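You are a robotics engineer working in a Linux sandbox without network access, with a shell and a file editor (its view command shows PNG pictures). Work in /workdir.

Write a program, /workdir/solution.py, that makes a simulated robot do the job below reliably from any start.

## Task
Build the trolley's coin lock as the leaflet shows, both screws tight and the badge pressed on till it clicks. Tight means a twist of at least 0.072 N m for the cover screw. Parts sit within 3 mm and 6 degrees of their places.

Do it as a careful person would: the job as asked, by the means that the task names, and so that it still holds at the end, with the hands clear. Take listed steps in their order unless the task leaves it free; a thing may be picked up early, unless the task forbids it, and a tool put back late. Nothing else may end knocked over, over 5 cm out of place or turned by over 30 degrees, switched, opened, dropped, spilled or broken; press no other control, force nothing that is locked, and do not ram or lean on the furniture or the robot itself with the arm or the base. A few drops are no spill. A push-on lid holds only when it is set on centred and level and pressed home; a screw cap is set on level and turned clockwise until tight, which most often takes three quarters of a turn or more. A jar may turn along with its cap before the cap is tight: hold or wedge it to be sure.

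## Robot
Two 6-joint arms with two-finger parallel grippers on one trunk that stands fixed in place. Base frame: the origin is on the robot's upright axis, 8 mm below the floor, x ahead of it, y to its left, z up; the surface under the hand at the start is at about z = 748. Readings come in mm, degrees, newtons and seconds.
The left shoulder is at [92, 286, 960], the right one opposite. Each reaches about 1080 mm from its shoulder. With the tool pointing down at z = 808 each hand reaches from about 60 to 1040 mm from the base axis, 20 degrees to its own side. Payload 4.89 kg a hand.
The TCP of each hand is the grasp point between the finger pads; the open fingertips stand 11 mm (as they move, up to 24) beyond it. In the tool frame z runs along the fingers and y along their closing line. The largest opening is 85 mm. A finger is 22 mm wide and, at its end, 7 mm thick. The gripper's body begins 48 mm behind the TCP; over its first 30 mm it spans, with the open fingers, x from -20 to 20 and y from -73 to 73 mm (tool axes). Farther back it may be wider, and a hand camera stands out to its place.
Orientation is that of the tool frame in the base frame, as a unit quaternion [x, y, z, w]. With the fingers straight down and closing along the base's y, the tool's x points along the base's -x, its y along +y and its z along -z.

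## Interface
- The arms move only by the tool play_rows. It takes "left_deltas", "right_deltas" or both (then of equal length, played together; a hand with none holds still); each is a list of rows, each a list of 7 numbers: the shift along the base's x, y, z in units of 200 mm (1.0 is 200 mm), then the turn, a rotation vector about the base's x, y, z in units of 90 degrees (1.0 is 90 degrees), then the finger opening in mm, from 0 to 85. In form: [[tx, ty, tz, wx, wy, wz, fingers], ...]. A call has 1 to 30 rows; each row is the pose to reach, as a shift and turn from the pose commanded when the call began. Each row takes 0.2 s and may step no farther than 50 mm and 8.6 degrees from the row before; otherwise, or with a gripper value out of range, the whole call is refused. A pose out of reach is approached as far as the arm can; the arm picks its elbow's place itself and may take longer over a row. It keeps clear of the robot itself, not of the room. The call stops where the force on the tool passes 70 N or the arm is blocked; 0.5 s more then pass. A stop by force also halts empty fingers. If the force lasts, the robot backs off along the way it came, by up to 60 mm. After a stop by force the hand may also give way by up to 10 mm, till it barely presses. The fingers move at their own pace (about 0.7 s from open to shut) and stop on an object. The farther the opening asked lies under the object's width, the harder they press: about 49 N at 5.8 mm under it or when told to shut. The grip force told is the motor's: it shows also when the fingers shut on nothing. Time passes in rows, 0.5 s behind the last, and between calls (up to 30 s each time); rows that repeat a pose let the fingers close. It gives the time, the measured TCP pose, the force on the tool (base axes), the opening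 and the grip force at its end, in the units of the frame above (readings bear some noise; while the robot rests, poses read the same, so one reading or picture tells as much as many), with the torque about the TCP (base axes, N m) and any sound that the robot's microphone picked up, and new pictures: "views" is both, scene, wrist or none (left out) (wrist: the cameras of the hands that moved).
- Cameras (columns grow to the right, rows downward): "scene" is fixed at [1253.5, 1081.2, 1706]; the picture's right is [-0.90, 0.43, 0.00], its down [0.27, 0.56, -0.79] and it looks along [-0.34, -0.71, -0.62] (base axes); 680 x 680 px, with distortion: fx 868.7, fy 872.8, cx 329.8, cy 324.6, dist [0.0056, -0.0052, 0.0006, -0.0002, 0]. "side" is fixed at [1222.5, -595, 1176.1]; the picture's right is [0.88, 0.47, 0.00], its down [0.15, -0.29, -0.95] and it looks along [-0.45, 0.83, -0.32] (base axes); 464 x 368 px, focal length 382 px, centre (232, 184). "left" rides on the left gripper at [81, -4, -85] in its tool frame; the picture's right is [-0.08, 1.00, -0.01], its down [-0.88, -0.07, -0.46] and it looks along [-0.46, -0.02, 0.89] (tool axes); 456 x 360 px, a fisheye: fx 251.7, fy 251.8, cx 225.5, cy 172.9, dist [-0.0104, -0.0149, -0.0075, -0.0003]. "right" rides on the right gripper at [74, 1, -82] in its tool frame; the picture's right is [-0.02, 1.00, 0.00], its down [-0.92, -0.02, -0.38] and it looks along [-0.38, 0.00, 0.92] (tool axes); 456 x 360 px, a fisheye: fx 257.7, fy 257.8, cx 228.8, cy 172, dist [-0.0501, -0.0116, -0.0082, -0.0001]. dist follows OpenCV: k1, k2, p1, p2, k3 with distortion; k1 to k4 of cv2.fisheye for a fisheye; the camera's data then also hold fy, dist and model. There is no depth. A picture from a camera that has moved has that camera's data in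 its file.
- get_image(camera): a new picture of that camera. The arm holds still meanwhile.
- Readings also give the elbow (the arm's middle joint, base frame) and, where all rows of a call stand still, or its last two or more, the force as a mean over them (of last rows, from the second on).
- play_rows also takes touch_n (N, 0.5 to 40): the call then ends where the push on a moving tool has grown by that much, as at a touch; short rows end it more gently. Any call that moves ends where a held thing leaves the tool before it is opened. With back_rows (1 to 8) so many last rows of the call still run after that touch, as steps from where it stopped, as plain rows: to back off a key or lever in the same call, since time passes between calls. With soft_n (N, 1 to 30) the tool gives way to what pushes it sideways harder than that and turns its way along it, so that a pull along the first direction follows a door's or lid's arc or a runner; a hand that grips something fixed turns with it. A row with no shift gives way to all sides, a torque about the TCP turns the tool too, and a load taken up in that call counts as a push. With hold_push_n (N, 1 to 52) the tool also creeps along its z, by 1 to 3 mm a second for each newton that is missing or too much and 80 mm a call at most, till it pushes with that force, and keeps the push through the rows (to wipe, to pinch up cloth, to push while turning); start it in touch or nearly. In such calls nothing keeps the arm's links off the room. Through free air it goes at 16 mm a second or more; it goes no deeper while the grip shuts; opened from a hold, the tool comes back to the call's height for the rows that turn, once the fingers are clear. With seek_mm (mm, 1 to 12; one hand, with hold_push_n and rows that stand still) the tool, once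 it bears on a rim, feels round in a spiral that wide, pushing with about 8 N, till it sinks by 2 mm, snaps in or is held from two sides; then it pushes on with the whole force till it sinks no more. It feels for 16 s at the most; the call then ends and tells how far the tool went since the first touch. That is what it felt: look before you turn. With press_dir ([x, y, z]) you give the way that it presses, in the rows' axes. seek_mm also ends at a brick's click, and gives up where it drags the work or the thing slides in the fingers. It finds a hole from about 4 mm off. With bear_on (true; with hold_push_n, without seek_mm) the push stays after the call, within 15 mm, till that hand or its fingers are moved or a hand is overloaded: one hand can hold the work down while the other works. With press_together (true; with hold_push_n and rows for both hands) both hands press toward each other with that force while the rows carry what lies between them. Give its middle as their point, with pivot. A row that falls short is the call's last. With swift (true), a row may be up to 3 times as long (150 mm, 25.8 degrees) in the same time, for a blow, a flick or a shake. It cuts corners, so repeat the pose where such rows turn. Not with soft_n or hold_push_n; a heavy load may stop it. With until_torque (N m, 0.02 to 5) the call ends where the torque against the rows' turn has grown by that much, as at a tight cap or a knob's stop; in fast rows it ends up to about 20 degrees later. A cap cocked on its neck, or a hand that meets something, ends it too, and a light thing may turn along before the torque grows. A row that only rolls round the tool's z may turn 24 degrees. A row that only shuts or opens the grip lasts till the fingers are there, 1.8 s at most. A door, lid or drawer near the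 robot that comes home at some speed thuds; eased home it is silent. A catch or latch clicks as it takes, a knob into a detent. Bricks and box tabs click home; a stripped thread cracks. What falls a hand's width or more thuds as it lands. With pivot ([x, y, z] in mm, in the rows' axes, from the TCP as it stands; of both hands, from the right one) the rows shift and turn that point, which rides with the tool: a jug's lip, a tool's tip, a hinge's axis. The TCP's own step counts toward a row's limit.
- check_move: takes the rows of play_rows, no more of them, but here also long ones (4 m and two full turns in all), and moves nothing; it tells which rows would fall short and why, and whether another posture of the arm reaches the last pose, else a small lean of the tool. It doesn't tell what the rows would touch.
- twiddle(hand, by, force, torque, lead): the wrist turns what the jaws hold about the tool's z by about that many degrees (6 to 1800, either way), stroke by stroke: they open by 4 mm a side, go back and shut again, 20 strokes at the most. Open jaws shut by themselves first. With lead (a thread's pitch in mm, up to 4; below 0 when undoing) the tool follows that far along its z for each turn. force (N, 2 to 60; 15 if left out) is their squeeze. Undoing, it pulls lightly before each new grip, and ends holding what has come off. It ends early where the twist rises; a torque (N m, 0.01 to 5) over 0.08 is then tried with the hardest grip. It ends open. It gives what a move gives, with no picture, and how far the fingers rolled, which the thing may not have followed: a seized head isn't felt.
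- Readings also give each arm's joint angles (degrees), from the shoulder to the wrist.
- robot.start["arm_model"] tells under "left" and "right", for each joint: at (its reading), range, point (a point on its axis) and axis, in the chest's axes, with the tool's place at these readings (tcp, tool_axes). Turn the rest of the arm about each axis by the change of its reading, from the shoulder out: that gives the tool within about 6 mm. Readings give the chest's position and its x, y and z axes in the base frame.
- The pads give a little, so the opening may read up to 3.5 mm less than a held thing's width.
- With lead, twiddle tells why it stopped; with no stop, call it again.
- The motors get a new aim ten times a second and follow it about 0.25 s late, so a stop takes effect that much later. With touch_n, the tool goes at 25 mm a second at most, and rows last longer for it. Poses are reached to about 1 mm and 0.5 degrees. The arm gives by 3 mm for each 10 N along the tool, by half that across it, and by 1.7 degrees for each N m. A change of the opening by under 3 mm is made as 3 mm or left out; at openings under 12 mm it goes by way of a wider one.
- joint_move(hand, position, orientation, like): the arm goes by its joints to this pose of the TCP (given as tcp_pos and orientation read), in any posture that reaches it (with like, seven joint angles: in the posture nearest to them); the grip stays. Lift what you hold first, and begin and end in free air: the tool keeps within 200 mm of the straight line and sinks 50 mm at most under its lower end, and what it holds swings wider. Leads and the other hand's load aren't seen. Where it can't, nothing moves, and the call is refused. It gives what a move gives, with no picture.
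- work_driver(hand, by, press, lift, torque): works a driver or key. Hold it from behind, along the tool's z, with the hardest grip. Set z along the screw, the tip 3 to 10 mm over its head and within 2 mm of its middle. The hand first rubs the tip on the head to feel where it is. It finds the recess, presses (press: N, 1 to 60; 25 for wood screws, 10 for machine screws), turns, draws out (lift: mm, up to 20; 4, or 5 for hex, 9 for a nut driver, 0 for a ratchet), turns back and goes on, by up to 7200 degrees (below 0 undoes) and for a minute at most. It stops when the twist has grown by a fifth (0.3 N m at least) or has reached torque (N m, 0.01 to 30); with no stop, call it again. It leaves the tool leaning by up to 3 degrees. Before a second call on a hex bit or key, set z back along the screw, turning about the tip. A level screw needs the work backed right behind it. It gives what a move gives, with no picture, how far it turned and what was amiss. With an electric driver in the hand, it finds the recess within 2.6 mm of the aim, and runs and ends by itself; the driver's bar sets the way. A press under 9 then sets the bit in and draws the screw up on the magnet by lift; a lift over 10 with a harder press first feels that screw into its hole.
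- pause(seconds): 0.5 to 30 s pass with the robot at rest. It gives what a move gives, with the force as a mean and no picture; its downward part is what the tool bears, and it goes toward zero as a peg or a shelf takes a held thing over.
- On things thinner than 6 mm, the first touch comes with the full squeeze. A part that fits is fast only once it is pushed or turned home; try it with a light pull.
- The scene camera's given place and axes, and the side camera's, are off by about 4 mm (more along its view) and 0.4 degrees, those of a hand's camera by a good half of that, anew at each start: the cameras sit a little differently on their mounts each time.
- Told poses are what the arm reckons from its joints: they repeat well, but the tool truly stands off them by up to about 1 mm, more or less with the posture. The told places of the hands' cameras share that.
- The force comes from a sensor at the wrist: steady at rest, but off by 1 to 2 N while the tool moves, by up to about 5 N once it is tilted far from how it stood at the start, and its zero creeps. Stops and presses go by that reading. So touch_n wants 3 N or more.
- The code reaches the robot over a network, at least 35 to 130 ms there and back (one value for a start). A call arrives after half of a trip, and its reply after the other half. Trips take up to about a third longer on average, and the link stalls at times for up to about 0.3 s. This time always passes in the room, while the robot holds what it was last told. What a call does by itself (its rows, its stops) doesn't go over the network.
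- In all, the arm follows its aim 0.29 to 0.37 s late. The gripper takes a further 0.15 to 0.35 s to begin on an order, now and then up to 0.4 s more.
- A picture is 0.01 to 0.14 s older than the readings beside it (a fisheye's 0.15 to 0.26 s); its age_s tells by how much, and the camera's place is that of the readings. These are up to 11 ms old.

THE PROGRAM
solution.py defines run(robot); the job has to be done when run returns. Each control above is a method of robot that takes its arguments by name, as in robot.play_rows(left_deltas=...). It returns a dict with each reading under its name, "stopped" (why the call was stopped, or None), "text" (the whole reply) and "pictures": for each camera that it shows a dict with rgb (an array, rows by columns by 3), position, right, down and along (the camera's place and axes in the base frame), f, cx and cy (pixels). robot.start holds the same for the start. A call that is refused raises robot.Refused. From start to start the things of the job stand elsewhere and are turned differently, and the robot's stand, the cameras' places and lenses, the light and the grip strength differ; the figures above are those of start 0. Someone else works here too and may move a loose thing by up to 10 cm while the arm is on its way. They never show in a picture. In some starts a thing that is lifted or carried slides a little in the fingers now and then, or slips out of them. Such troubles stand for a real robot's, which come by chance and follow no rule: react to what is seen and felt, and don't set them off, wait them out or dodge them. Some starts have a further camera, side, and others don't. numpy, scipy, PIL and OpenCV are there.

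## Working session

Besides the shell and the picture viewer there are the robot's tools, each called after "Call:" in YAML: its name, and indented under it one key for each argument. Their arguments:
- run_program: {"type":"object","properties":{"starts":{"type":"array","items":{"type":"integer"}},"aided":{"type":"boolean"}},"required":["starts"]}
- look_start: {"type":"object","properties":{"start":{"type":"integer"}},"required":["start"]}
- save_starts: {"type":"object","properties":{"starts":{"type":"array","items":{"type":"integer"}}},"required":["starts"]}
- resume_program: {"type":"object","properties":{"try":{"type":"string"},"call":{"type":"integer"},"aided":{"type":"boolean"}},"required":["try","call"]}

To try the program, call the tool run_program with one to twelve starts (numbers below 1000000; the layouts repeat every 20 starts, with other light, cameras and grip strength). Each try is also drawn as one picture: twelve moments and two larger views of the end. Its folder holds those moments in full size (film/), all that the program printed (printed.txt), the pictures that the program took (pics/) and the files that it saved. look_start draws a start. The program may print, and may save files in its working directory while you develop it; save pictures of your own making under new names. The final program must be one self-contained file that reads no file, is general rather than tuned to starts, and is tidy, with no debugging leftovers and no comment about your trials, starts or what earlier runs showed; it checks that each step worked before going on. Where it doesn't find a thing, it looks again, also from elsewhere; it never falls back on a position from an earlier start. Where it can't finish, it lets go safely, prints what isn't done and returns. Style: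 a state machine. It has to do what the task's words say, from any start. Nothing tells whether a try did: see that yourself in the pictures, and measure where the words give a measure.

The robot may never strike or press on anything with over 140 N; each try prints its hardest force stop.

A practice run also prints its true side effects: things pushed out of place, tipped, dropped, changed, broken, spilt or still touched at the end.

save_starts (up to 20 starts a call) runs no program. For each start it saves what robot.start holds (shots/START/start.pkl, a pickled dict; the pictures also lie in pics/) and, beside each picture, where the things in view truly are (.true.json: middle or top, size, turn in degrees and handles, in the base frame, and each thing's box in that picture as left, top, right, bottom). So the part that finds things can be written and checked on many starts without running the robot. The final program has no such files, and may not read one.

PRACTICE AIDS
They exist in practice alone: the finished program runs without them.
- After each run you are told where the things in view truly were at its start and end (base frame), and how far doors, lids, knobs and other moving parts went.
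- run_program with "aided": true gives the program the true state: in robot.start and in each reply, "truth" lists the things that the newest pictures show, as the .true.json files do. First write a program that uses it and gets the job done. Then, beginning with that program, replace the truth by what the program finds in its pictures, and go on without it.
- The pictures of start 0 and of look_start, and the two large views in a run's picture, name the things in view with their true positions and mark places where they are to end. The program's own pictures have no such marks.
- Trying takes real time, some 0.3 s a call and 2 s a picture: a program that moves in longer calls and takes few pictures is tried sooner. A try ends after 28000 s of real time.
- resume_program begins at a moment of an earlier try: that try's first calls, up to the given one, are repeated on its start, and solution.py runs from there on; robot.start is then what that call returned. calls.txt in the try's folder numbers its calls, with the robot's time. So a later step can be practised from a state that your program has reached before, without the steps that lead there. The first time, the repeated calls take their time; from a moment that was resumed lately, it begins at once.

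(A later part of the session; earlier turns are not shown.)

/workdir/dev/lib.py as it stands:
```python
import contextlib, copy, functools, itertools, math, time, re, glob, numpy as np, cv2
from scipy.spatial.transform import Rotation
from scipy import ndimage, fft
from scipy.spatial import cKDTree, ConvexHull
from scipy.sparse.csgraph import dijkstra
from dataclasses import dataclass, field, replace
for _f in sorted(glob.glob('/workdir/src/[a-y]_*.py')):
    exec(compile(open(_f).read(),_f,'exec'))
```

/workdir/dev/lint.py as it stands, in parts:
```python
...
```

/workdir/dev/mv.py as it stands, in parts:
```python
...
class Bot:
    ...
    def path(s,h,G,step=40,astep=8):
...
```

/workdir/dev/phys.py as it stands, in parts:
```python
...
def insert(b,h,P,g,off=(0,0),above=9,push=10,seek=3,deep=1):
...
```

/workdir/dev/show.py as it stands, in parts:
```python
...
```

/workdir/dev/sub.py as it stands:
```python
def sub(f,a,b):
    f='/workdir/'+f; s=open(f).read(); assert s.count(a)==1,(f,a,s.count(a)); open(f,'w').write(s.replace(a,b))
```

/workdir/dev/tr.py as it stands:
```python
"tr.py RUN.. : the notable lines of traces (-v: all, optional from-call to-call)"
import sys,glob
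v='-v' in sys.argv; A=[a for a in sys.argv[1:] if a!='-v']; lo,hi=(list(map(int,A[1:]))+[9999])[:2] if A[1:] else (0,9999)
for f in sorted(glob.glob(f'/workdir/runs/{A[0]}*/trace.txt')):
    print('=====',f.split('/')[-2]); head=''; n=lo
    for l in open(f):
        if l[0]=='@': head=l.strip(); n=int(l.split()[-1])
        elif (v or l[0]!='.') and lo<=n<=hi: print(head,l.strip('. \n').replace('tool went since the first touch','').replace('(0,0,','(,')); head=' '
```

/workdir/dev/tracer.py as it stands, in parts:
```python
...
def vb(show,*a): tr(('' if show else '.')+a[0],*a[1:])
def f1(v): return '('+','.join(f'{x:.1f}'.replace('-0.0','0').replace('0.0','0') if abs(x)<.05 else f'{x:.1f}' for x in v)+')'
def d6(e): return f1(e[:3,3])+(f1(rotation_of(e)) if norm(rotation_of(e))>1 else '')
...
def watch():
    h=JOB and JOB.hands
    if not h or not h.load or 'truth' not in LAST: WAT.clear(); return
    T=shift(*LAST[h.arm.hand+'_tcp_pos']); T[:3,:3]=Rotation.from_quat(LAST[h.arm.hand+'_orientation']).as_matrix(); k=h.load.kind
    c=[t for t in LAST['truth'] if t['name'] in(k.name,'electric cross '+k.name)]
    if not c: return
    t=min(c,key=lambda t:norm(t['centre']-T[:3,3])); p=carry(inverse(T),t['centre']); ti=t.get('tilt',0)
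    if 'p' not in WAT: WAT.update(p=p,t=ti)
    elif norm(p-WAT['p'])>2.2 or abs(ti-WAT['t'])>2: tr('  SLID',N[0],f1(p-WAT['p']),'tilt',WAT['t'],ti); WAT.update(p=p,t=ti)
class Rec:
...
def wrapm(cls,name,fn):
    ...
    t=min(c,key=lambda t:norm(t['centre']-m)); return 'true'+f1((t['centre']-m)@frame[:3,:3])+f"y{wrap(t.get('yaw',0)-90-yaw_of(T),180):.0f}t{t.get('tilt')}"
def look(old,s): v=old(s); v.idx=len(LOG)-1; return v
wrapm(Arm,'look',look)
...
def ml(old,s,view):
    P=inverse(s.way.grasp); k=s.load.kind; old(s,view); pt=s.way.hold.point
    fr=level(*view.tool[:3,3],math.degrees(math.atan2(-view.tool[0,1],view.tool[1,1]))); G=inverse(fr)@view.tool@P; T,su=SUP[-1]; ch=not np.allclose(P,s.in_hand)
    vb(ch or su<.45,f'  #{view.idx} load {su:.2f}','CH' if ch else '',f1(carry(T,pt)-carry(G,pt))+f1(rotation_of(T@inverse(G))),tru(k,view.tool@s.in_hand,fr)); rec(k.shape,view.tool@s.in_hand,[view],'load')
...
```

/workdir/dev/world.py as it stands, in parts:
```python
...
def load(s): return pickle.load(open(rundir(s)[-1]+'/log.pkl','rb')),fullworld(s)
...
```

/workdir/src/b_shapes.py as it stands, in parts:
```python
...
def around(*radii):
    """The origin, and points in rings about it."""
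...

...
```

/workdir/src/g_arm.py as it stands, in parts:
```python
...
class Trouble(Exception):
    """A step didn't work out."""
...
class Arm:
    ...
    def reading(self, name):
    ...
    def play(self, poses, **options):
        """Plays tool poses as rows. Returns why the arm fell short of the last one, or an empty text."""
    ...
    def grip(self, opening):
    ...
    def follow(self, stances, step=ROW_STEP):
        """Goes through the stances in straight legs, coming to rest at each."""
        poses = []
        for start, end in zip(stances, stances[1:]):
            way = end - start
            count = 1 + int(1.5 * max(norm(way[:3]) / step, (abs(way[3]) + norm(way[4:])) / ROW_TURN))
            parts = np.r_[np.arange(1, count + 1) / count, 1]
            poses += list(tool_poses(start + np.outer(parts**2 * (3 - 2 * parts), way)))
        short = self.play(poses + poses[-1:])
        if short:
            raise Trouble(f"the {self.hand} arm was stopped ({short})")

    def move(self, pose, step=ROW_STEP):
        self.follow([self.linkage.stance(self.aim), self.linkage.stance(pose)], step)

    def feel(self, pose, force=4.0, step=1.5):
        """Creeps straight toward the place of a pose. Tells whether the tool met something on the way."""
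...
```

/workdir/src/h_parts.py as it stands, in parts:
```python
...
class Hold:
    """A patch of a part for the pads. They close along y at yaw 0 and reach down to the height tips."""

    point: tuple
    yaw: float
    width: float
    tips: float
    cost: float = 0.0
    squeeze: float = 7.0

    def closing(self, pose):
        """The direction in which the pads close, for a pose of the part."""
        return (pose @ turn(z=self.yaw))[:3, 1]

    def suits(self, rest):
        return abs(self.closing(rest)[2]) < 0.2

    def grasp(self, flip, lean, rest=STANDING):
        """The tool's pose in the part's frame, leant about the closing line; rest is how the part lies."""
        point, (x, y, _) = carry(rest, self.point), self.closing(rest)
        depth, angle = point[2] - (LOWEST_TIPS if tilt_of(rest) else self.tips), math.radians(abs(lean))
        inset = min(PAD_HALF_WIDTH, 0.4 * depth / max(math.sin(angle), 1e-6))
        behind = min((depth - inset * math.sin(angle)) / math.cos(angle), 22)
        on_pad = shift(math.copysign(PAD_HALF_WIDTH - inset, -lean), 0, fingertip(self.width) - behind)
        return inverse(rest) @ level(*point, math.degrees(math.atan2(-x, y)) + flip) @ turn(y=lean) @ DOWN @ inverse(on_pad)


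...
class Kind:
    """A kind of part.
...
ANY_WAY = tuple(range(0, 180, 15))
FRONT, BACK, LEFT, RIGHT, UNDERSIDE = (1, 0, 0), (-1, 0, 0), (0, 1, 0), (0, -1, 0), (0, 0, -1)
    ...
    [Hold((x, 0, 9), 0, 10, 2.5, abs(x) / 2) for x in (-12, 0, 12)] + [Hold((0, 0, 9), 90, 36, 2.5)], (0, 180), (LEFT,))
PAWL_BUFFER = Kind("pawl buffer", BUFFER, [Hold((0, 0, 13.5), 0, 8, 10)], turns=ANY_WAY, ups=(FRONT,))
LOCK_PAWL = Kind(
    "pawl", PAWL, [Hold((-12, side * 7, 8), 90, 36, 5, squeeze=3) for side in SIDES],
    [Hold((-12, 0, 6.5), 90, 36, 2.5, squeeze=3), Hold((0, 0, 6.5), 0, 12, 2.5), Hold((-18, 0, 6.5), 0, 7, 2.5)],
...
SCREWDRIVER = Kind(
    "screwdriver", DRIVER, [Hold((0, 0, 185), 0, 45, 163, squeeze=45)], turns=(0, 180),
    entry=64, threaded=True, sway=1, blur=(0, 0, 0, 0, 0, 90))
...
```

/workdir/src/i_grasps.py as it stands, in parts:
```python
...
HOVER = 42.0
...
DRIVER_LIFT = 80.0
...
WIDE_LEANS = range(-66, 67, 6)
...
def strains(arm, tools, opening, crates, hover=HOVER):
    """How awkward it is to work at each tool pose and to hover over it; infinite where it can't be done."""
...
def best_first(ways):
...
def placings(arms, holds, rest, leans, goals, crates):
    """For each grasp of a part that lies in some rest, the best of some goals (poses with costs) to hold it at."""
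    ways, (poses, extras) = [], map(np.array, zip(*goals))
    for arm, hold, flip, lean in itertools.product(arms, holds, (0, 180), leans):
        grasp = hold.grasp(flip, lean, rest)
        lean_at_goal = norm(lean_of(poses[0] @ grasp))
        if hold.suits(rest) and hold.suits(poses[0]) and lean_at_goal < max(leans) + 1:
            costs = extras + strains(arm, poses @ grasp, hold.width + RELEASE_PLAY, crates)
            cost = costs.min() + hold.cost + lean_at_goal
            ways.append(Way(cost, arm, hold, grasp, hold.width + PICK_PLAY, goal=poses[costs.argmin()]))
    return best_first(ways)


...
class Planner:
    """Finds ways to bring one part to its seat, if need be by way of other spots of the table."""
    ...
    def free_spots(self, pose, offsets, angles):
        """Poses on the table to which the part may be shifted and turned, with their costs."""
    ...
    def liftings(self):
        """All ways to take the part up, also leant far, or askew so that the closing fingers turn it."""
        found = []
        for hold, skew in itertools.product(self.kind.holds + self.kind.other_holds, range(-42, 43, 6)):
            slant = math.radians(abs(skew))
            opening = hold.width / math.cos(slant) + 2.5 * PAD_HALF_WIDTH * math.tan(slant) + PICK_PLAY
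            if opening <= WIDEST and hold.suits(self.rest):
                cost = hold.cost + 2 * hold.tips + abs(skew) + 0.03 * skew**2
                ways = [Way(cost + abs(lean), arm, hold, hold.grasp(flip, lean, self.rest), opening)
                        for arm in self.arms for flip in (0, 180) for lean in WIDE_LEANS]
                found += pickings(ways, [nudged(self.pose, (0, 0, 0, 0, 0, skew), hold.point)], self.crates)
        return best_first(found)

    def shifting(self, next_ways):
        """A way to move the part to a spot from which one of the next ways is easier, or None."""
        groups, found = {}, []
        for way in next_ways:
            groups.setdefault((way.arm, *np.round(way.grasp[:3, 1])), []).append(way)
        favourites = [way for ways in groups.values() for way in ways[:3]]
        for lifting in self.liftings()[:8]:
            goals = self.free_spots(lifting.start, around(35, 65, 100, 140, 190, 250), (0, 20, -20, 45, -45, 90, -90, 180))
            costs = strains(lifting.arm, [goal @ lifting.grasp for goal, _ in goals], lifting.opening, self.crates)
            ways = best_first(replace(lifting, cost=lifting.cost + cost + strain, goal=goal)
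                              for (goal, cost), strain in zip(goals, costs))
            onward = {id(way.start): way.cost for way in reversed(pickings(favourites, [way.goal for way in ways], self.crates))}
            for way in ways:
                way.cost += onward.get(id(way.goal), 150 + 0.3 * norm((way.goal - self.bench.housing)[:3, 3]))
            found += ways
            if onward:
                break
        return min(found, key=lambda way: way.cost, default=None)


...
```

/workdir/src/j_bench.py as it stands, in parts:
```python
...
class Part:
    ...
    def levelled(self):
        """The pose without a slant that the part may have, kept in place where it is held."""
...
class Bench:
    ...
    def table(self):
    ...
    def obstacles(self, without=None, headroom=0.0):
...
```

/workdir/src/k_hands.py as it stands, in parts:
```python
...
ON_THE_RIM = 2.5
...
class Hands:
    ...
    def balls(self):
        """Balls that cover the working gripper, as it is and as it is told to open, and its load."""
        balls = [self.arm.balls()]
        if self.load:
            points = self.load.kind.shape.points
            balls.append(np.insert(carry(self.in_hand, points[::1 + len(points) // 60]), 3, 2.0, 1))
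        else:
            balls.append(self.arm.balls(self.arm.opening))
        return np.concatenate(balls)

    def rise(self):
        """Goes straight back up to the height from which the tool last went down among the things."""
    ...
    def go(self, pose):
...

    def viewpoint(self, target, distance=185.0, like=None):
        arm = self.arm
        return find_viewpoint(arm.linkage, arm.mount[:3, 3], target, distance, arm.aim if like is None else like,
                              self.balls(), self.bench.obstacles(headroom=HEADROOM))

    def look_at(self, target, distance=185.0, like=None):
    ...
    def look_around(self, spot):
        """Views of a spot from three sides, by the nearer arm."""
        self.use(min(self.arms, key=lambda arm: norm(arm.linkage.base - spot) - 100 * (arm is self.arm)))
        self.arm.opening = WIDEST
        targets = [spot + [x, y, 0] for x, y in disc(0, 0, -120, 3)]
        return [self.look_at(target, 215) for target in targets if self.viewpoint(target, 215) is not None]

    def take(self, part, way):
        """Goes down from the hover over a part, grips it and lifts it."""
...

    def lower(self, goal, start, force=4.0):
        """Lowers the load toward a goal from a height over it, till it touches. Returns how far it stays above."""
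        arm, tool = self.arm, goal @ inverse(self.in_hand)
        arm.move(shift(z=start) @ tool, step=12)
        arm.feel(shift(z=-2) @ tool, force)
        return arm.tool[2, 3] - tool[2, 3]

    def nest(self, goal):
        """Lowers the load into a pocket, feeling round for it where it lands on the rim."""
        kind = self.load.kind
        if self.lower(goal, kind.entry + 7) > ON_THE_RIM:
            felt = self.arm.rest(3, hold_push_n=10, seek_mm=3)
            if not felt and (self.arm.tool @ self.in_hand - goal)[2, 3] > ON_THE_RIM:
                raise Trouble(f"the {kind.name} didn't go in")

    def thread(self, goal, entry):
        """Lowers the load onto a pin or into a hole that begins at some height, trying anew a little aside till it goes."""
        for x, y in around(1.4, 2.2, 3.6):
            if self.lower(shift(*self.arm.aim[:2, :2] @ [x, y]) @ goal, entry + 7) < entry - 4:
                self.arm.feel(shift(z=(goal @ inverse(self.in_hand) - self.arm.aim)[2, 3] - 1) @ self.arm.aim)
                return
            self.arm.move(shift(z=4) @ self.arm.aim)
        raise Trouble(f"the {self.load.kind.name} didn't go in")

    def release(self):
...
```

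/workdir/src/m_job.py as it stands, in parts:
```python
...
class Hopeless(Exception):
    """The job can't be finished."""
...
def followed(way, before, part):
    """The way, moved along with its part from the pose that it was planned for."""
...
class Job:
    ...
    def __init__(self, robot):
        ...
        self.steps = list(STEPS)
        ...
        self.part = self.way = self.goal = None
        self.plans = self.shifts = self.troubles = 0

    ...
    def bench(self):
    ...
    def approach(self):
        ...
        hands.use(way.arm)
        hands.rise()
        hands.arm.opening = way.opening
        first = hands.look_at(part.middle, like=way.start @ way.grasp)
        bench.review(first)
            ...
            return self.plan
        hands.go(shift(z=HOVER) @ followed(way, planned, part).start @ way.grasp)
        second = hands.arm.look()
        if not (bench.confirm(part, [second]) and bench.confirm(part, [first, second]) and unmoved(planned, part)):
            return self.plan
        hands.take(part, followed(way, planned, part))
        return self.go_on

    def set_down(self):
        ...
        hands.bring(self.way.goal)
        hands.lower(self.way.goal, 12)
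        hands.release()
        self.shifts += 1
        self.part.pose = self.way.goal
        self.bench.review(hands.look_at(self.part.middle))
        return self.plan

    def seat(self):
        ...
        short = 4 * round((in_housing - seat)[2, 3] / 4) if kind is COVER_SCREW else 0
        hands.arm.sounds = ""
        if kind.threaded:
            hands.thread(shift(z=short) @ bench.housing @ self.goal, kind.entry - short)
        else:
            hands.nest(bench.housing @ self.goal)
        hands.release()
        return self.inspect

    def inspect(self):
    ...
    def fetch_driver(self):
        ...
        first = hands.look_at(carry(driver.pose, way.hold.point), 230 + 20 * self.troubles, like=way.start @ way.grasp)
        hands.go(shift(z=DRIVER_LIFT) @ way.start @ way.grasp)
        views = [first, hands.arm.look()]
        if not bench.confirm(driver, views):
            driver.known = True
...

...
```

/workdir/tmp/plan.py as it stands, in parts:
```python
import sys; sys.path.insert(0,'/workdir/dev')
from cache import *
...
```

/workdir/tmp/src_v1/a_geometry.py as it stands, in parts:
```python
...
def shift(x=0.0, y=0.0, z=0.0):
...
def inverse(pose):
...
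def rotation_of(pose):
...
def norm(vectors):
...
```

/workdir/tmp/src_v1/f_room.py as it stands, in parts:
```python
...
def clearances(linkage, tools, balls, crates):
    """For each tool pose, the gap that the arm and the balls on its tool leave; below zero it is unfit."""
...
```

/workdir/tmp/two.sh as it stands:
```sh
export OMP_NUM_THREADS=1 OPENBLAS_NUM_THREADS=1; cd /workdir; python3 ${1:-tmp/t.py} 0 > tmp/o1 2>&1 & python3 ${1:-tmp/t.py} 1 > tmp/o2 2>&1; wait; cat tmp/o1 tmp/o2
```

```bash
cd /workdir && python dev/tr.py 027 | cut -c1-190 | uniq
```

```text
===== 027_start42
@seat slide 71 lower (-0.1,-0.5,3.5) F (1.0,-0.2,-0.7)
  > the left : [0.0, 0.0, 0.2]
@seat buffer 92 #29 load 0.57 CH (0,0.1,1.0)(0.2,2.9,5.9) true(-0.2,0.5,0)y-6t1
  lower (1.2,3.0,5.3) F (0,-0.7,0.3)
  > the left : [2.9, -1.1, -5.0]
@approach buffer 102 #32 confirm pawl buffer 0.50  (0.1,-0.3,0)
@seat buffer 111 #34 load 0.36  (,0.9)(0,-4.5,0.2) true(0.4,-0.4,0.1)y15t1
  lower (0.8,-0.4,3.5) F (-0.7,0.3,0.5)
  > the left : [0.6, 1.0, 0.0]
@seat plate 171 SLID 172 (-0.1,0.4,0.8) tilt 0 11
  SLID 173 (0,-0.6,-0.9) tilt 11 1
@seat drawer 194 lower (0.1,-0.1,3.9) F (0.2,-0.5,0.5)
  > the left : [-0.2, -1.3, -3.6]
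@seat cover 215 lower (0.1,-0.4,2.2) F (-0.7,-0.7,-0.1)
@seat screw 233 #64 load 0.71 CH (0,-0.1,-0.1)(-4.0,1.2,-6.0) true(,-1.3)y-16t3
  SLID 237 (-0.5,-0.1,-0.8) tilt 3 0
@seat screw 252 #69 load 0.68 CH (0,-0.1,0.5)(-2.2,0.8,-5.9) true(-0.1,-0.1,-1.2)y-15t2
@fetch_driver badge 262 #74 load 0.65 CH (-0.6,0.1,1.5)(0.1,-0.1,0.7) true(-0.4,0.2,0.4)y76tNone
@drive badge 273 #75 load 0.69 CH (-0.5,0.1,1.6)(-0.1,0.2,-0.1) true(-0.1,0.8,0.7)y-90tNone
  > heard: click
@drive badge 279 #76 load 0.70 CH (-0.6,-0.1,0.6)(0.1,0.2,-0.1) true(-0.6,0.1,0.8)y-90tNone
  > heard: click
  SLID 285 (0.3,0,2.3) tilt 0 0
@stow_driver badge 285 #77 load 0.66 CH (-0.3,0.1,-0.2)(0.1,0.2,-0.1) true(-0.4,0,-0.2)y77tNone
@press_badge  314 > heard: snap
@finish  319 END calls 322 pics 83 t 789 real 922
===== 027_start66
@approach slide 57 take right cost 84 [ 986  -86  771 -103   35   -8] (0, 0, 9) w 37.3/36 F 55.6 closer 0
@set_down slide 66 #24 load 0.85 CH (-0.2,-0.2,-1.3)(0,-1.8,17.8) true(0.5,-0.1,0.9)y0t1
  > the right forearm leant on something, up to 7 N
@seat buffer 105 #33 load 0.46 CH (0.1,0.3,2.1)(0.2,3.0,0.1) true(-0.4,0.7,-1.3)y1t0
  lower (0.1,0.1,3.0) F (-0.7,0.6,0.9)
  > the left : [0.9, -1.0, -0.2]
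  release (-0.3,-0.5,2.5)(0.8,-0.6,1.2) F (-1.9,1.1,0.8)
@seat pawl 163 > stopped in row 8 (left hand): the held thing left the tool
  SLID 164 (-4.4,4.1,37.7) tilt 0 72
  TROUBLE what the left hand held slipped out
@seek_part pawl 164 rummage [48, 49, 50] 0.54@[776  36 821]/98 0.54@[776  36 821]/82 0.39@[807  39 807]/90 true(-9.4,34.2,-7.6)y-86t71
  rummage [51, 52, 53] 0.58@[808  40 823]/91 0.58@[808  40 823]/89 0.57@[808  39 805]/90 true(-41.1,30.2,-10.1)y-65t71
@plan pawl 176 TROUBLE there is no way to take the pawl
@seek_part pawl 176 rummage [54, 55, 56] 0.44@[769  95 819]/17 0.43@[773  74 816]/89 0.38@[724  68 819]/12 true(0.8,3.3,-9.8)y-6t0
  rummage [57, 58, 59] 0.59@[777  37 817]/99 0.59@[777  37 817]/99 0.58@[777  37 817]/81 true(-9.7,33.0,-3.9)y-82t71
@plan pawl 188 TROUBLE there is no way to take the pawl
@seek_part pawl 188 rummage [60, 61, 62] 0.37@[771  98 821]/6 0.33@[793 -42 748]/90 0.33@[767  94 819]/12 true(-1.0,-0.1,-11.6)y-2t0
  rummage [63, 64, 65] 0.57@[777  37 817]/99 0.57@[777  37 818]/99 0.57@[777  37 818]/80 true(-9.8,33.2,-4.4)y-81t71
@plan pawl 200 TROUBLE there is no way to take the pawl
@seek_part pawl 200 rummage [66, 67, 68] 0.65@[779 -33 748]/90 0.43@[768  71 814]/74 0.38@[772  96 818]/84 true(-11.5,103.0,65.0)y5t71
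@plan pawl 206 TROUBLE there is no way to take the pawl
@seek_part pawl 206 rummage [69, 70, 71] 0.47@[768  70 814]/73 0.45@[772  94 819]/112 0.42@[772  94 820]/3 true(-0.6,-0.3,-0.7)y-23t71
  rummage [72, 73, 74] 0.27@[ 734 -250  748]/90 0.27@[767 -37 748]/90 0.25@[815 -33 748]/1 true(33.4,320.1,65.0)y-43t71
  rummage [75, 76, 77] 0.56@[766  70 813]/74 0.53@[724  58 748]/90 0.53@[821 120 748]/90 true(0.9,-0.5,-0.2)y-24t71
@plan pawl 225 TROUBLE there is no way to take the pawl
@seek_part pawl 225 rummage [78, 79, 80] 0.58@[800 141 824]/90 0.57@[800 141 824]/90 0.55@[766  71 812]/75 true(-29.5,-42.9,-14.7)y86t0
  rummage [81, 82, 83] 0.45@[721  52 748]/90 0.40@[767  97 816]/10 0.38@[837 104 818]/73 true(46.1,17.7,65.0)y87t71
@plan pawl 237 TROUBLE there is no way to take the pawl
@seek_part pawl 237 rummage [84, 85, 86] 0.50@[719  97 809]/18 0.48@[753  43 798]/77 0.48@[773  92 803]/107 true(50.7,1.2,0)y-83t0
  rummage [87, 88, 89] 0.40@[718  70 808]/5 0.40@[717  94 808]/6 0.40@[748 132 809]/100 true(49.1,-0.2,5.4)y-88t71
  rummage [90, 91, 92] 0.38@[958  -5 748]/2 0.30@[848 102 749]/91 0.29@[848 102 748]/89 true(-191.4,75.3,64.5)y-7t71
@plan pawl 256 TROUBLE the pawl couldn't be brought to its place
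@finish pawl 256 END calls 257 pics 93 t 550 real 643
===== 027_start72
@approach anchor 38 #18 confirm chain anchor 0.05 GONE (0.1,0.7,0)(,-3.7)
@seek_part anchor 43 TROUBLE the left arm has no clear route
@finish anchor 43 END calls 45 pics 19 t 154 real 242
===== 027_start79
@seat slide 71 SLID 72 (0.2,0,-0.1) tilt 0 16
  SLID 73 (0.5,-0.6,1.0) tilt 16 2
@seat buffer 93 lower (0.3,0.4,2.6) F (0.5,0.8,-0.5)
  > the left : [0.9, -0.2, -0.1]
@seat buffer 113 #34 load 0.57 CH (,1.1)(0.1,1.8,6.1) true(-0.6,0.3,-0.5)y-81t0
  lower (0.7,-0.3,3.6) F (0.1,0.6,1.1)
  > the left : [0.9, 0.0, 0.0]
@approach pawl 144 take left cost 111 [ 976  139  763 -133   35  -33] (0, 0, 6.5) w 12.0/12 F 45.1 closer 0
@set_down pawl 155 #44 load 0.90 CH (-0.5,-0.4,-2.2)(0.3,3.0,5.0) true(0,-0.5,2.9)y-0t0
  lower (0.4,-0.3,-2.3) F (-1.3,3.7,-0.2)
@approach pawl 163 take left cost 15 [848 192 766   3  -1  15] (-12, -7, 8) w 47.7/36 F 0.0 closer 0
  TROUBLE the pawl wasn't gripped
@approach pawl 173 take left cost 15 [851 195 766  -1   0  15] (-12, -7, 8) w 47.7/36 F 0.1 closer 0
  TROUBLE the pawl wasn't gripped
@approach pawl 186 take left cost 14 [856 198 766  -9   2  12] (-12, -7, 8) w 47.7/36 F 0.1 closer 0
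  TROUBLE the pawl wasn't gripped
@approach pawl 195 #53 confirm pawl 0.21 GONE (2.2,-1.2,0)(,1.7)
  search pawl[875 205]-126/0
@seat pawl 208 SLID 209 (1.3,0.3,-0.5) tilt 0 11
  SLID 210 (-0.7,-0.5,0.1) tilt 11 0
@seat cover 266 #71 housing 0.45 (,0)
@seat screw 304 #81 load 0.68 CH (0,-0.1,-2.1)(-0.2,-1.2,0.2) true(-0.6,-0.4,2.3)y-15t0
  lower (-0.4,-0.1,-2.4) F (0.1,-0.2,0.4)
@fetch_driver badge 314 #86 load 0.67 CH (-0.7,0.1,1.2)(0.2,-0.4,0.3) true(-0.7,0.8,-0.2)y-89tNone
@drive badge 325 SLID 326 (-0.4,-0.6,0.2) tilt 0 3
  #87 load 0.73 CH (-0.9,0.1,0.8)(0.2,-0.5,0.1) true(-0.3,0.5,-0.2)y-90tNone
  > heard: click
@drive badge 331 #88 load 0.65 CH (-0.5,0.1,-0.6)(0.4,-0.4,1.1) true(0,0.6,0.5)y-90tNone
  > heard: click
  SLID 336 (0.1,1.1,2.0) tilt 3 6
@stow_driver badge 337 SLID 338 (0.6,-0.1,0.2) tilt 6 1
  #89 load 0.69 CH (-0.7,0.3,-1.0)(0.7,-0.3,0) true(0.2,0.1,-0.4)y-89tNone
@approach badge 345 take right cost 59 [1004 -272  765   -8   -4  -30] (0, 0, 7) w 25.3/24 F 56.5 closer 0
@set_down badge 355 #92 load 0.75 CH (0.1,0.3,-0.4)(-0.1,0.9,-4.3) true(0.5,-0.4,0.5)y0t0
@seat badge 372 lower (0,0.3,2.1) F (-0.2,0.3,0.8)
@press_badge  381 > heard: snap
@finish  389 END calls 392 pics 99 t 939 real 1042
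```

```bash
cd /workdir && grep -c "" runs/01[5-8]_start42/trace.txt; grep -B7 -A2 "left the tool" runs/01[5-8]_start42/trace.txt | cut -c18-170 | head -30; python dev/tr.py 027_start66 -v 132 163 | cut -c1-170; sed -n 155,165p runs/027_start66/calls.txt | tr '\n' ';'
```

```text
runs/015_start42/trace.txt:71
runs/016_start42/trace.txt:53
trace.txt-approach locking slide call 82 t 206
trace.txt-  #28 confirm locking slide 0.91  (0.1,-1.2,-0.4)(0,0,0)
trace.txt-  #29 confirm locking slide 0.82  (1.0,-0.1,0)(0,0,-0.3)
trace.txt-  #29 confirm locking slide 0.84  (-1.1,0.1,1.7)(0,0,0.1)
trace.txt-  take left cost 0 stance [795  -8 762  27   0   0] (-7, 0, 11.5)
trace.txt-  w 10.0/10 F 48.3 (-0.2,0,0.1)
trace.txt-seat locking slide call 91 t 230
trace.txt:    > stopped in row 4 (left hand): the held thing left the tool
trace.txt:  TROUBLE the left arm was stopped (stopped in row 4 (left hand): the held thing left the tool; the commanded pose is now the measured one)
trace.txt-recover locking slide call 92 t 232
trace.txt-seat locking slide call 93 t 234
===== 027_start66
@approach pawl 133 take right cost 3 [ 887 -184  773   89   -3    0] (-12, 7, 8) w 35.9/36 F 13.2 closer 0
@seat pawl 143 #43 load 0.74  (0,-0.2,-0.4)(0.1,-0.5,-0.2) true(0.1,-0.2,0.1)y-0t0
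  #43 housing 0.78 (-0.6,-0.5,-0.5)
  lower (0.1,-0.2,0.4) F (-0.6,-0.1,1.1)
  release (0.2,-0.1,0.4) F (-0.2,0,2.9)
@inspect pawl 150 #45 housing 0.79 (0.2,0.3,-0.5)
  #45 sits True 0.84 (0.1,-0.1,0) true(-0.5,0.4,0.4)y-0t0
@approach pawl 153 take left cost 9 [ 795 -101  773  114   -8   -4] (-12, -7, 8) w 35.9/36 F 18.4 closer 0
@seat pawl 163 > stopped in row 8 (left hand): the held thing left the tool
  SLID 164 (-4.4,4.1,37.7) tilt 0 72
  TROUBLE what the left hand held slipped out
155 343.2 s play_rows;156 343.2 s get_image;157 345.2 s play_rows;158 345.3 s get_image;159 346.9 s play_rows;160 349.1 s play_rows;161 350.5 s play_rows;162 352.2 s play_rows;163 354.4 s play_rows;164 356.4 s play_rows;165 358.8 s play_rows;
```

```bash
cd /workdir && python dev/show.py 027_start66 47 69n:45 75:45 77n:45
```

```text
(no output)
```

View /workdir/tmp/a.png

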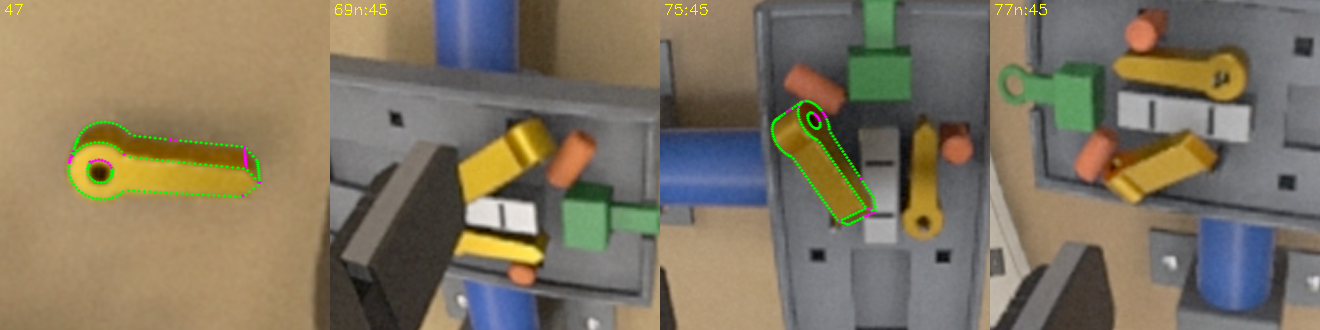

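```bash
cd /workdir && python - <<'E'
import sys; sys.path.insert(0,'/workdir/dev')
from sub import sub
sub('src/h_parts.py','''    squeeze: float = 7.0

''','''    squeeze: float = 7.0
    most_lean: float = 90.0

''')
sub('src/h_parts.py','''    def suits(self, rest):
        return abs(self.closing(rest)[2]) < 0.2''','''    def suits(self, rest, lean):
        return abs(self.closing(rest)[2]) < 0.2 and abs(lean) <= self.most_lean''')
sub('src/h_parts.py','''[Hold((-12, side * 7, 8), 90, 36, 5, squeeze=3) for side in SIDES]''','''[Hold((-12, y, 8), 90, 36, 5, abs(y), 3, lean) for y, lean in ((7, 6), (-7, 6), (3, 9), (-3, 9))]''')
sub('src/h_parts.py','''turns=ANY_WAY, ups=(FRONT,))''','''turns=ANY_WAY, ups=(FRONT,), blur=(2, 2, 2.5, 6, 8, 90))''')
sub('src/h_parts.py','''PAWL_BUFFER = Kind("pawl buffer"''','''PAWL_BUFFER = Kind(
    "pawl buffer"''')
sub('src/i_grasps.py','hold.suits(rest) and hold.suits(poses[0]) and','hold.suits(rest, lean) and hold.suits(poses[0], 0) and')
sub('src/i_grasps.py','''            if opening <= WIDEST and hold.suits(self.rest):''','''            if opening <= WIDEST:''')
sub('src/i_grasps.py','''for lean in WIDE_LEANS]
                found''','''for lean in WIDE_LEANS if hold.suits(self.rest, lean)]
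                found''')
sub('src/i_grasps.py','''    def shifting(self, next_ways):''','''    def set_downs(self, way):
        """The ways to put the part, once it is taken in some way, down on the table."""
        goals = self.free_spots(way.start, around(35, 65, 100, 140, 190, 250), (0, 20, -20, 45, -45, 90, -90, 180))
        costs = strains(way.arm, [goal @ way.grasp for goal, _ in goals], way.opening, self.crates)
        return best_first(replace(way, cost=way.cost + cost + strain, goal=goal, seats=False)
                          for (goal, cost), strain in zip(goals, costs))

    def shifting(self, next_ways):''')
sub('src/i_grasps.py','''            goals = self.free_spots(lifting.start, around(35, 65, 100, 140, 190, 250), (0, 20, -20, 45, -45, 90, -90, 180))
            costs = strains(lifting.arm, [goal @ lifting.grasp for goal, _ in goals], lifting.opening, self.crates)
            ways = best_first(replace(lifting, cost=lifting.cost + cost + strain, goal=goal)
                              for (goal, cost), strain in zip(goals, costs))
''','''            ways = self.set_downs(lifting)
''')
sub('src/k_hands.py','''        """Balls that cover the working gripper, as it is and as it is told to open, and its load."""''','''        """Balls that cover the working gripper and its load."""''')
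sub('src/k_hands.py','''        else:
            balls.append(self.arm.balls(self.arm.opening))
''','')
sub('src/k_hands.py','''        self.arm.opening = WIDEST
''','')
sub('src/k_hands.py','''    def viewpoint(self''','''    def hover_over(self, way, height=HOVER):
        """Goes over the start of a way with the fingers opened for it. Returns the view from there."""
        if way.opening < self.arm.opening:
            self.arm.grip(way.opening)
        self.go(shift(z=height) @ way.start @ way.grasp)
        if way.opening > self.arm.opening:
            self.arm.grip(way.opening)
        return self.arm.look()

    def viewpoint(self''')
sub('src/k_hands.py','''    def lower(self, goal, start, force=4.0):
        """Lowers the load toward a goal from a height over it, till it touches. Returns how far it stays above."""
        arm, tool = self.arm, goal @ inverse(self.in_hand)
        arm.move(shift(z=start) @ tool, step=12)
        arm.feel(shift(z=-2) @ tool, force)
        return arm.tool[2, 3] - tool[2, 3]
''','''    def can_hold_at(self, goal):
        """Whether the load, as it hangs now, can be held at a goal."""
        tool, crates = goal @ inverse(self.in_hand), self.bench.obstacles()
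        return (norm(rotation_of(self.in_hand @ self.way.grasp)) < 20
                and clearances(self.arm.linkage, tool, self.arm.balls(), crates)[0] > -4)

    def lower(self, tool, start):
        """Lowers the tool toward a pose from a height over it, till it touches. Returns how far it stays above."""
        self.arm.move(shift(z=start) @ tool, step=12)
        self.arm.feel(shift(z=-2) @ tool)
        return self.arm.tool[2, 3] - tool[2, 3]
''')
sub('src/k_hands.py','if self.lower(goal, kind.entry + 7)','if self.lower(goal @ inverse(self.in_hand), kind.entry + 7)')
sub('src/k_hands.py','''        for x, y in around(1.4, 2.2, 3.6):
            if self.lower(shift(*self.arm.aim[:2, :2] @ [x, y]) @ goal, entry + 7) < entry - 4:
                self.arm.feel(shift(z=(goal @ inverse(self.in_hand) - self.arm.aim)[2, 3] - 1) @ self.arm.aim)
                return
''','''        tool = goal @ inverse(self.in_hand)
        for offset in around(1.4, 2.2, 3.6):
            height = self.lower(shift(*tool[:2, :2] @ offset) @ tool, entry + 7)
            if height < entry - 4:
                if height > ON_THE_RIM:
                    self.arm.feel(shift(z=-height) @ self.arm.aim)
                return
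''')
sub('src/m_job.py','''        hands.rise()
        hands.arm.opening = way.opening
        first = hands.look_at(part.middle''','''        first = hands.look_at(part.middle''')
sub('src/m_job.py','''        hands.go(shift(z=HOVER) @ followed(way, planned, part).start @ way.grasp)
        second = hands.arm.look()
''','''        second = hands.hover_over(followed(way, planned, part))
''')
sub('src/m_job.py','''        hands.rise()
        hands.arm.opening = way.opening
''','')
sub('src/m_job.py','''        hands.go(shift(z=DRIVER_LIFT) @ way.start @ way.grasp)
        views = [first, hands.arm.look()]
''','''        views = [first, hands.hover_over(way, DRIVER_LIFT)]
''')
sub('src/m_job.py','''        hands.lower(self.way.goal, 12)
        hands.release()
        self.shifts += 1
        self.part.pose = self.way.goal
''','''        hands.lower(self.way.goal @ hands.way.grasp, 14)
        hands.release()
        self.shifts += 1
        self.part.pose = shift(z=self.way.goal[2, 3] - self.part.levelled[2, 3]) @ self.part.levelled
''')
sub('src/m_job.py','''        hands.arm.sounds = ""
        if kind.threaded:
            hands.thread(shift(z=short) @ bench.housing @ self.goal, kind.entry - short)
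        else:
            hands.nest(bench.housing @ self.goal)
        hands.release()
        return self.inspect
''','''        goal, hands.arm.sounds = shift(z=short) @ bench.housing @ self.goal, ""
        self.tries += 1
        if self.tries > 2 or not hands.can_hold_at(goal):
            return self.set_aside
        if kind.threaded:
            hands.thread(goal, kind.entry - short)
        else:
            hands.nest(goal)
        hands.release()
        return self.inspect

    def set_aside(self):
        """Finds a spot of the table for a part that has to be gripped anew."""
        ways = Planner(self.hands.arms, self.bench, self.part).set_downs(self.hands.way)
        if not ways:
            raise Hopeless(f"the {self.part.kind.name} can't be put down")
        self.way = ways[0]
        return self.set_down
''')
sub('src/m_job.py','''        hands.take(part, followed(way, planned, part))
''','''        self.tries = 0
        hands.take(part, followed(way, planned, part))
''')
sub('src/m_job.py','self.plans = self.shifts = self.troubles = 0','self.plans = self.shifts = self.tries = self.troubles = 0')
sub('src/g_arm.py','''        if short:
            raise Trouble(f"the {self.hand} arm was stopped ({short})")
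''','''        if short:
            raise Trouble(f"the {self.hand} arm was stopped ({short})")
        miss = inverse(self.aim) @ self.tool
        if norm(miss[:3, 3]) > 1.4 or norm(rotation_of(miss)) > 1:
            wanted, self.aim = self.aim, self.tool
            self.play([wanted] * 3)
''')
sub('dev/tracer.py','''def look(old,s)''','''def pl(old,s,poses,**k):
    r=old(s,poses,**k); e=inverse(s.aim)@s.tool
    if not k and (norm(e[:3,3])>1.4 or norm(rotation_of(e))>1): vb(norm(e[:3,3])>2,'  miss',N[0],d6(e),f1(s.reading('force')))
    return r
wrapm(Arm,'play',pl)
def look(old,s)''')
sub('dev/tracer.py',"elif norm(p-WAT['p'])>2.2 or abs(ti-WAT['t'])>2:","elif norm(p-WAT['p'])>2.5:")
sub('dev/tracer.py',"ch=not np.allclose(P,s.in_hand)","ch=not np.allclose(P,s.in_hand) and k is not SCREWDRIVER")
E
sh tmp/two.sh tmp/plan.py | grep -E "paw|NONE|rror"; sh dev/build.sh; python dev/lint.py; sh dev/res.sh
```

```text
54 anc:R43/30>30 paw:R43/12>12,R16/3>3 dra:R17/0>0 cov:L35/0>0 drv ('l', 0, [0, 0]) 22s
58 paw:L45/18>18 cov:L72/18>18 drv ('l', 0, [0, 0]) 17s
41 anc:R85/42>42 paw:R34/6>6,L11/3>3 paw:R20/0>0,L10/3>3 pla:R16/0>0 drv ('l', 0, [0, 0]) 19s
47 paw:R17/0>0,R10/3>3 cov:L43/6>6 bad:L101/42>42 drv ('l', 16, [0, 2]) 22s
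51 paw:L52/18>18,L15/3>3 dra:R44/24>24 drv ('l', 0, [0, 0]) 16s
59 paw:L281/42>42,L39/18>18 bad:R69/30>30 drv ('l', 40, [4, 6]) 19s
1891 solution.py
unused []
long [733, 1205, 1625]
```

```bash
cd /workdir && python - <<'E'
import sys; sys.path.insert(0,'/workdir/dev')
from sub import sub
sub('src/h_parts.py','''[Hold((-12, y, 8), 90, 36, 5, abs(y), 3, lean) for y, lean in ((7, 6), (-7, 6), (3, 9), (-3, 9))]''','''[Hold((-12, side * 7, 8), 90, 36, 4, squeeze=3, most_lean=6) for side in SIDES]''')
E
sh tmp/two.sh tmp/plan.py | grep -E "paw|NONE|rror"
cat > dev/judge.py <<'E'
"judge.py RUN : checks the end state of aided traced runs from the last truths seen"
import sys; sys.path.insert(0,'/workdir/dev')
from world import *
for d in sorted(glob.glob(f'/workdir/runs/{sys.argv[1]}*')):
    print(d.split('/')[-1],open(d+'/printed.txt').read()[:300].replace('\n','|'))
E
ls runs/027_start42 | grep -v state; cat runs/027_start42/printed.txt | head -3
```

```text
54 anc:R43/30>30 paw:R37/12>12 dra:R17/0>0 cov:L35/0>0 drv ('l', 0, [0, 0]) 20s
58 paw:L38/18>18 cov:L72/18>18 drv ('l', 0, [0, 0]) 16s
41 anc:R85/42>42 paw:R28/6>6 paw:R13/0>0 pla:R16/0>0 drv ('l', 0, [0, 0]) 16s
47 paw:R10/0>0 cov:L43/6>6 bad:L101/42>42 drv ('l', 16, [0, 2]) 20s
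51 paw:L46/18>18 dra:R44/24>24 drv ('l', 0, [0, 0]) 14s
59 paw:L281/42>42,L32/18>18 bad:R69/30>30 drv ('l', 40, [4, 6]) 17s
calls.txt
film
film.png
fits.pkl
log.pkl
pics
printed.txt
solution.py
trace.txt
```

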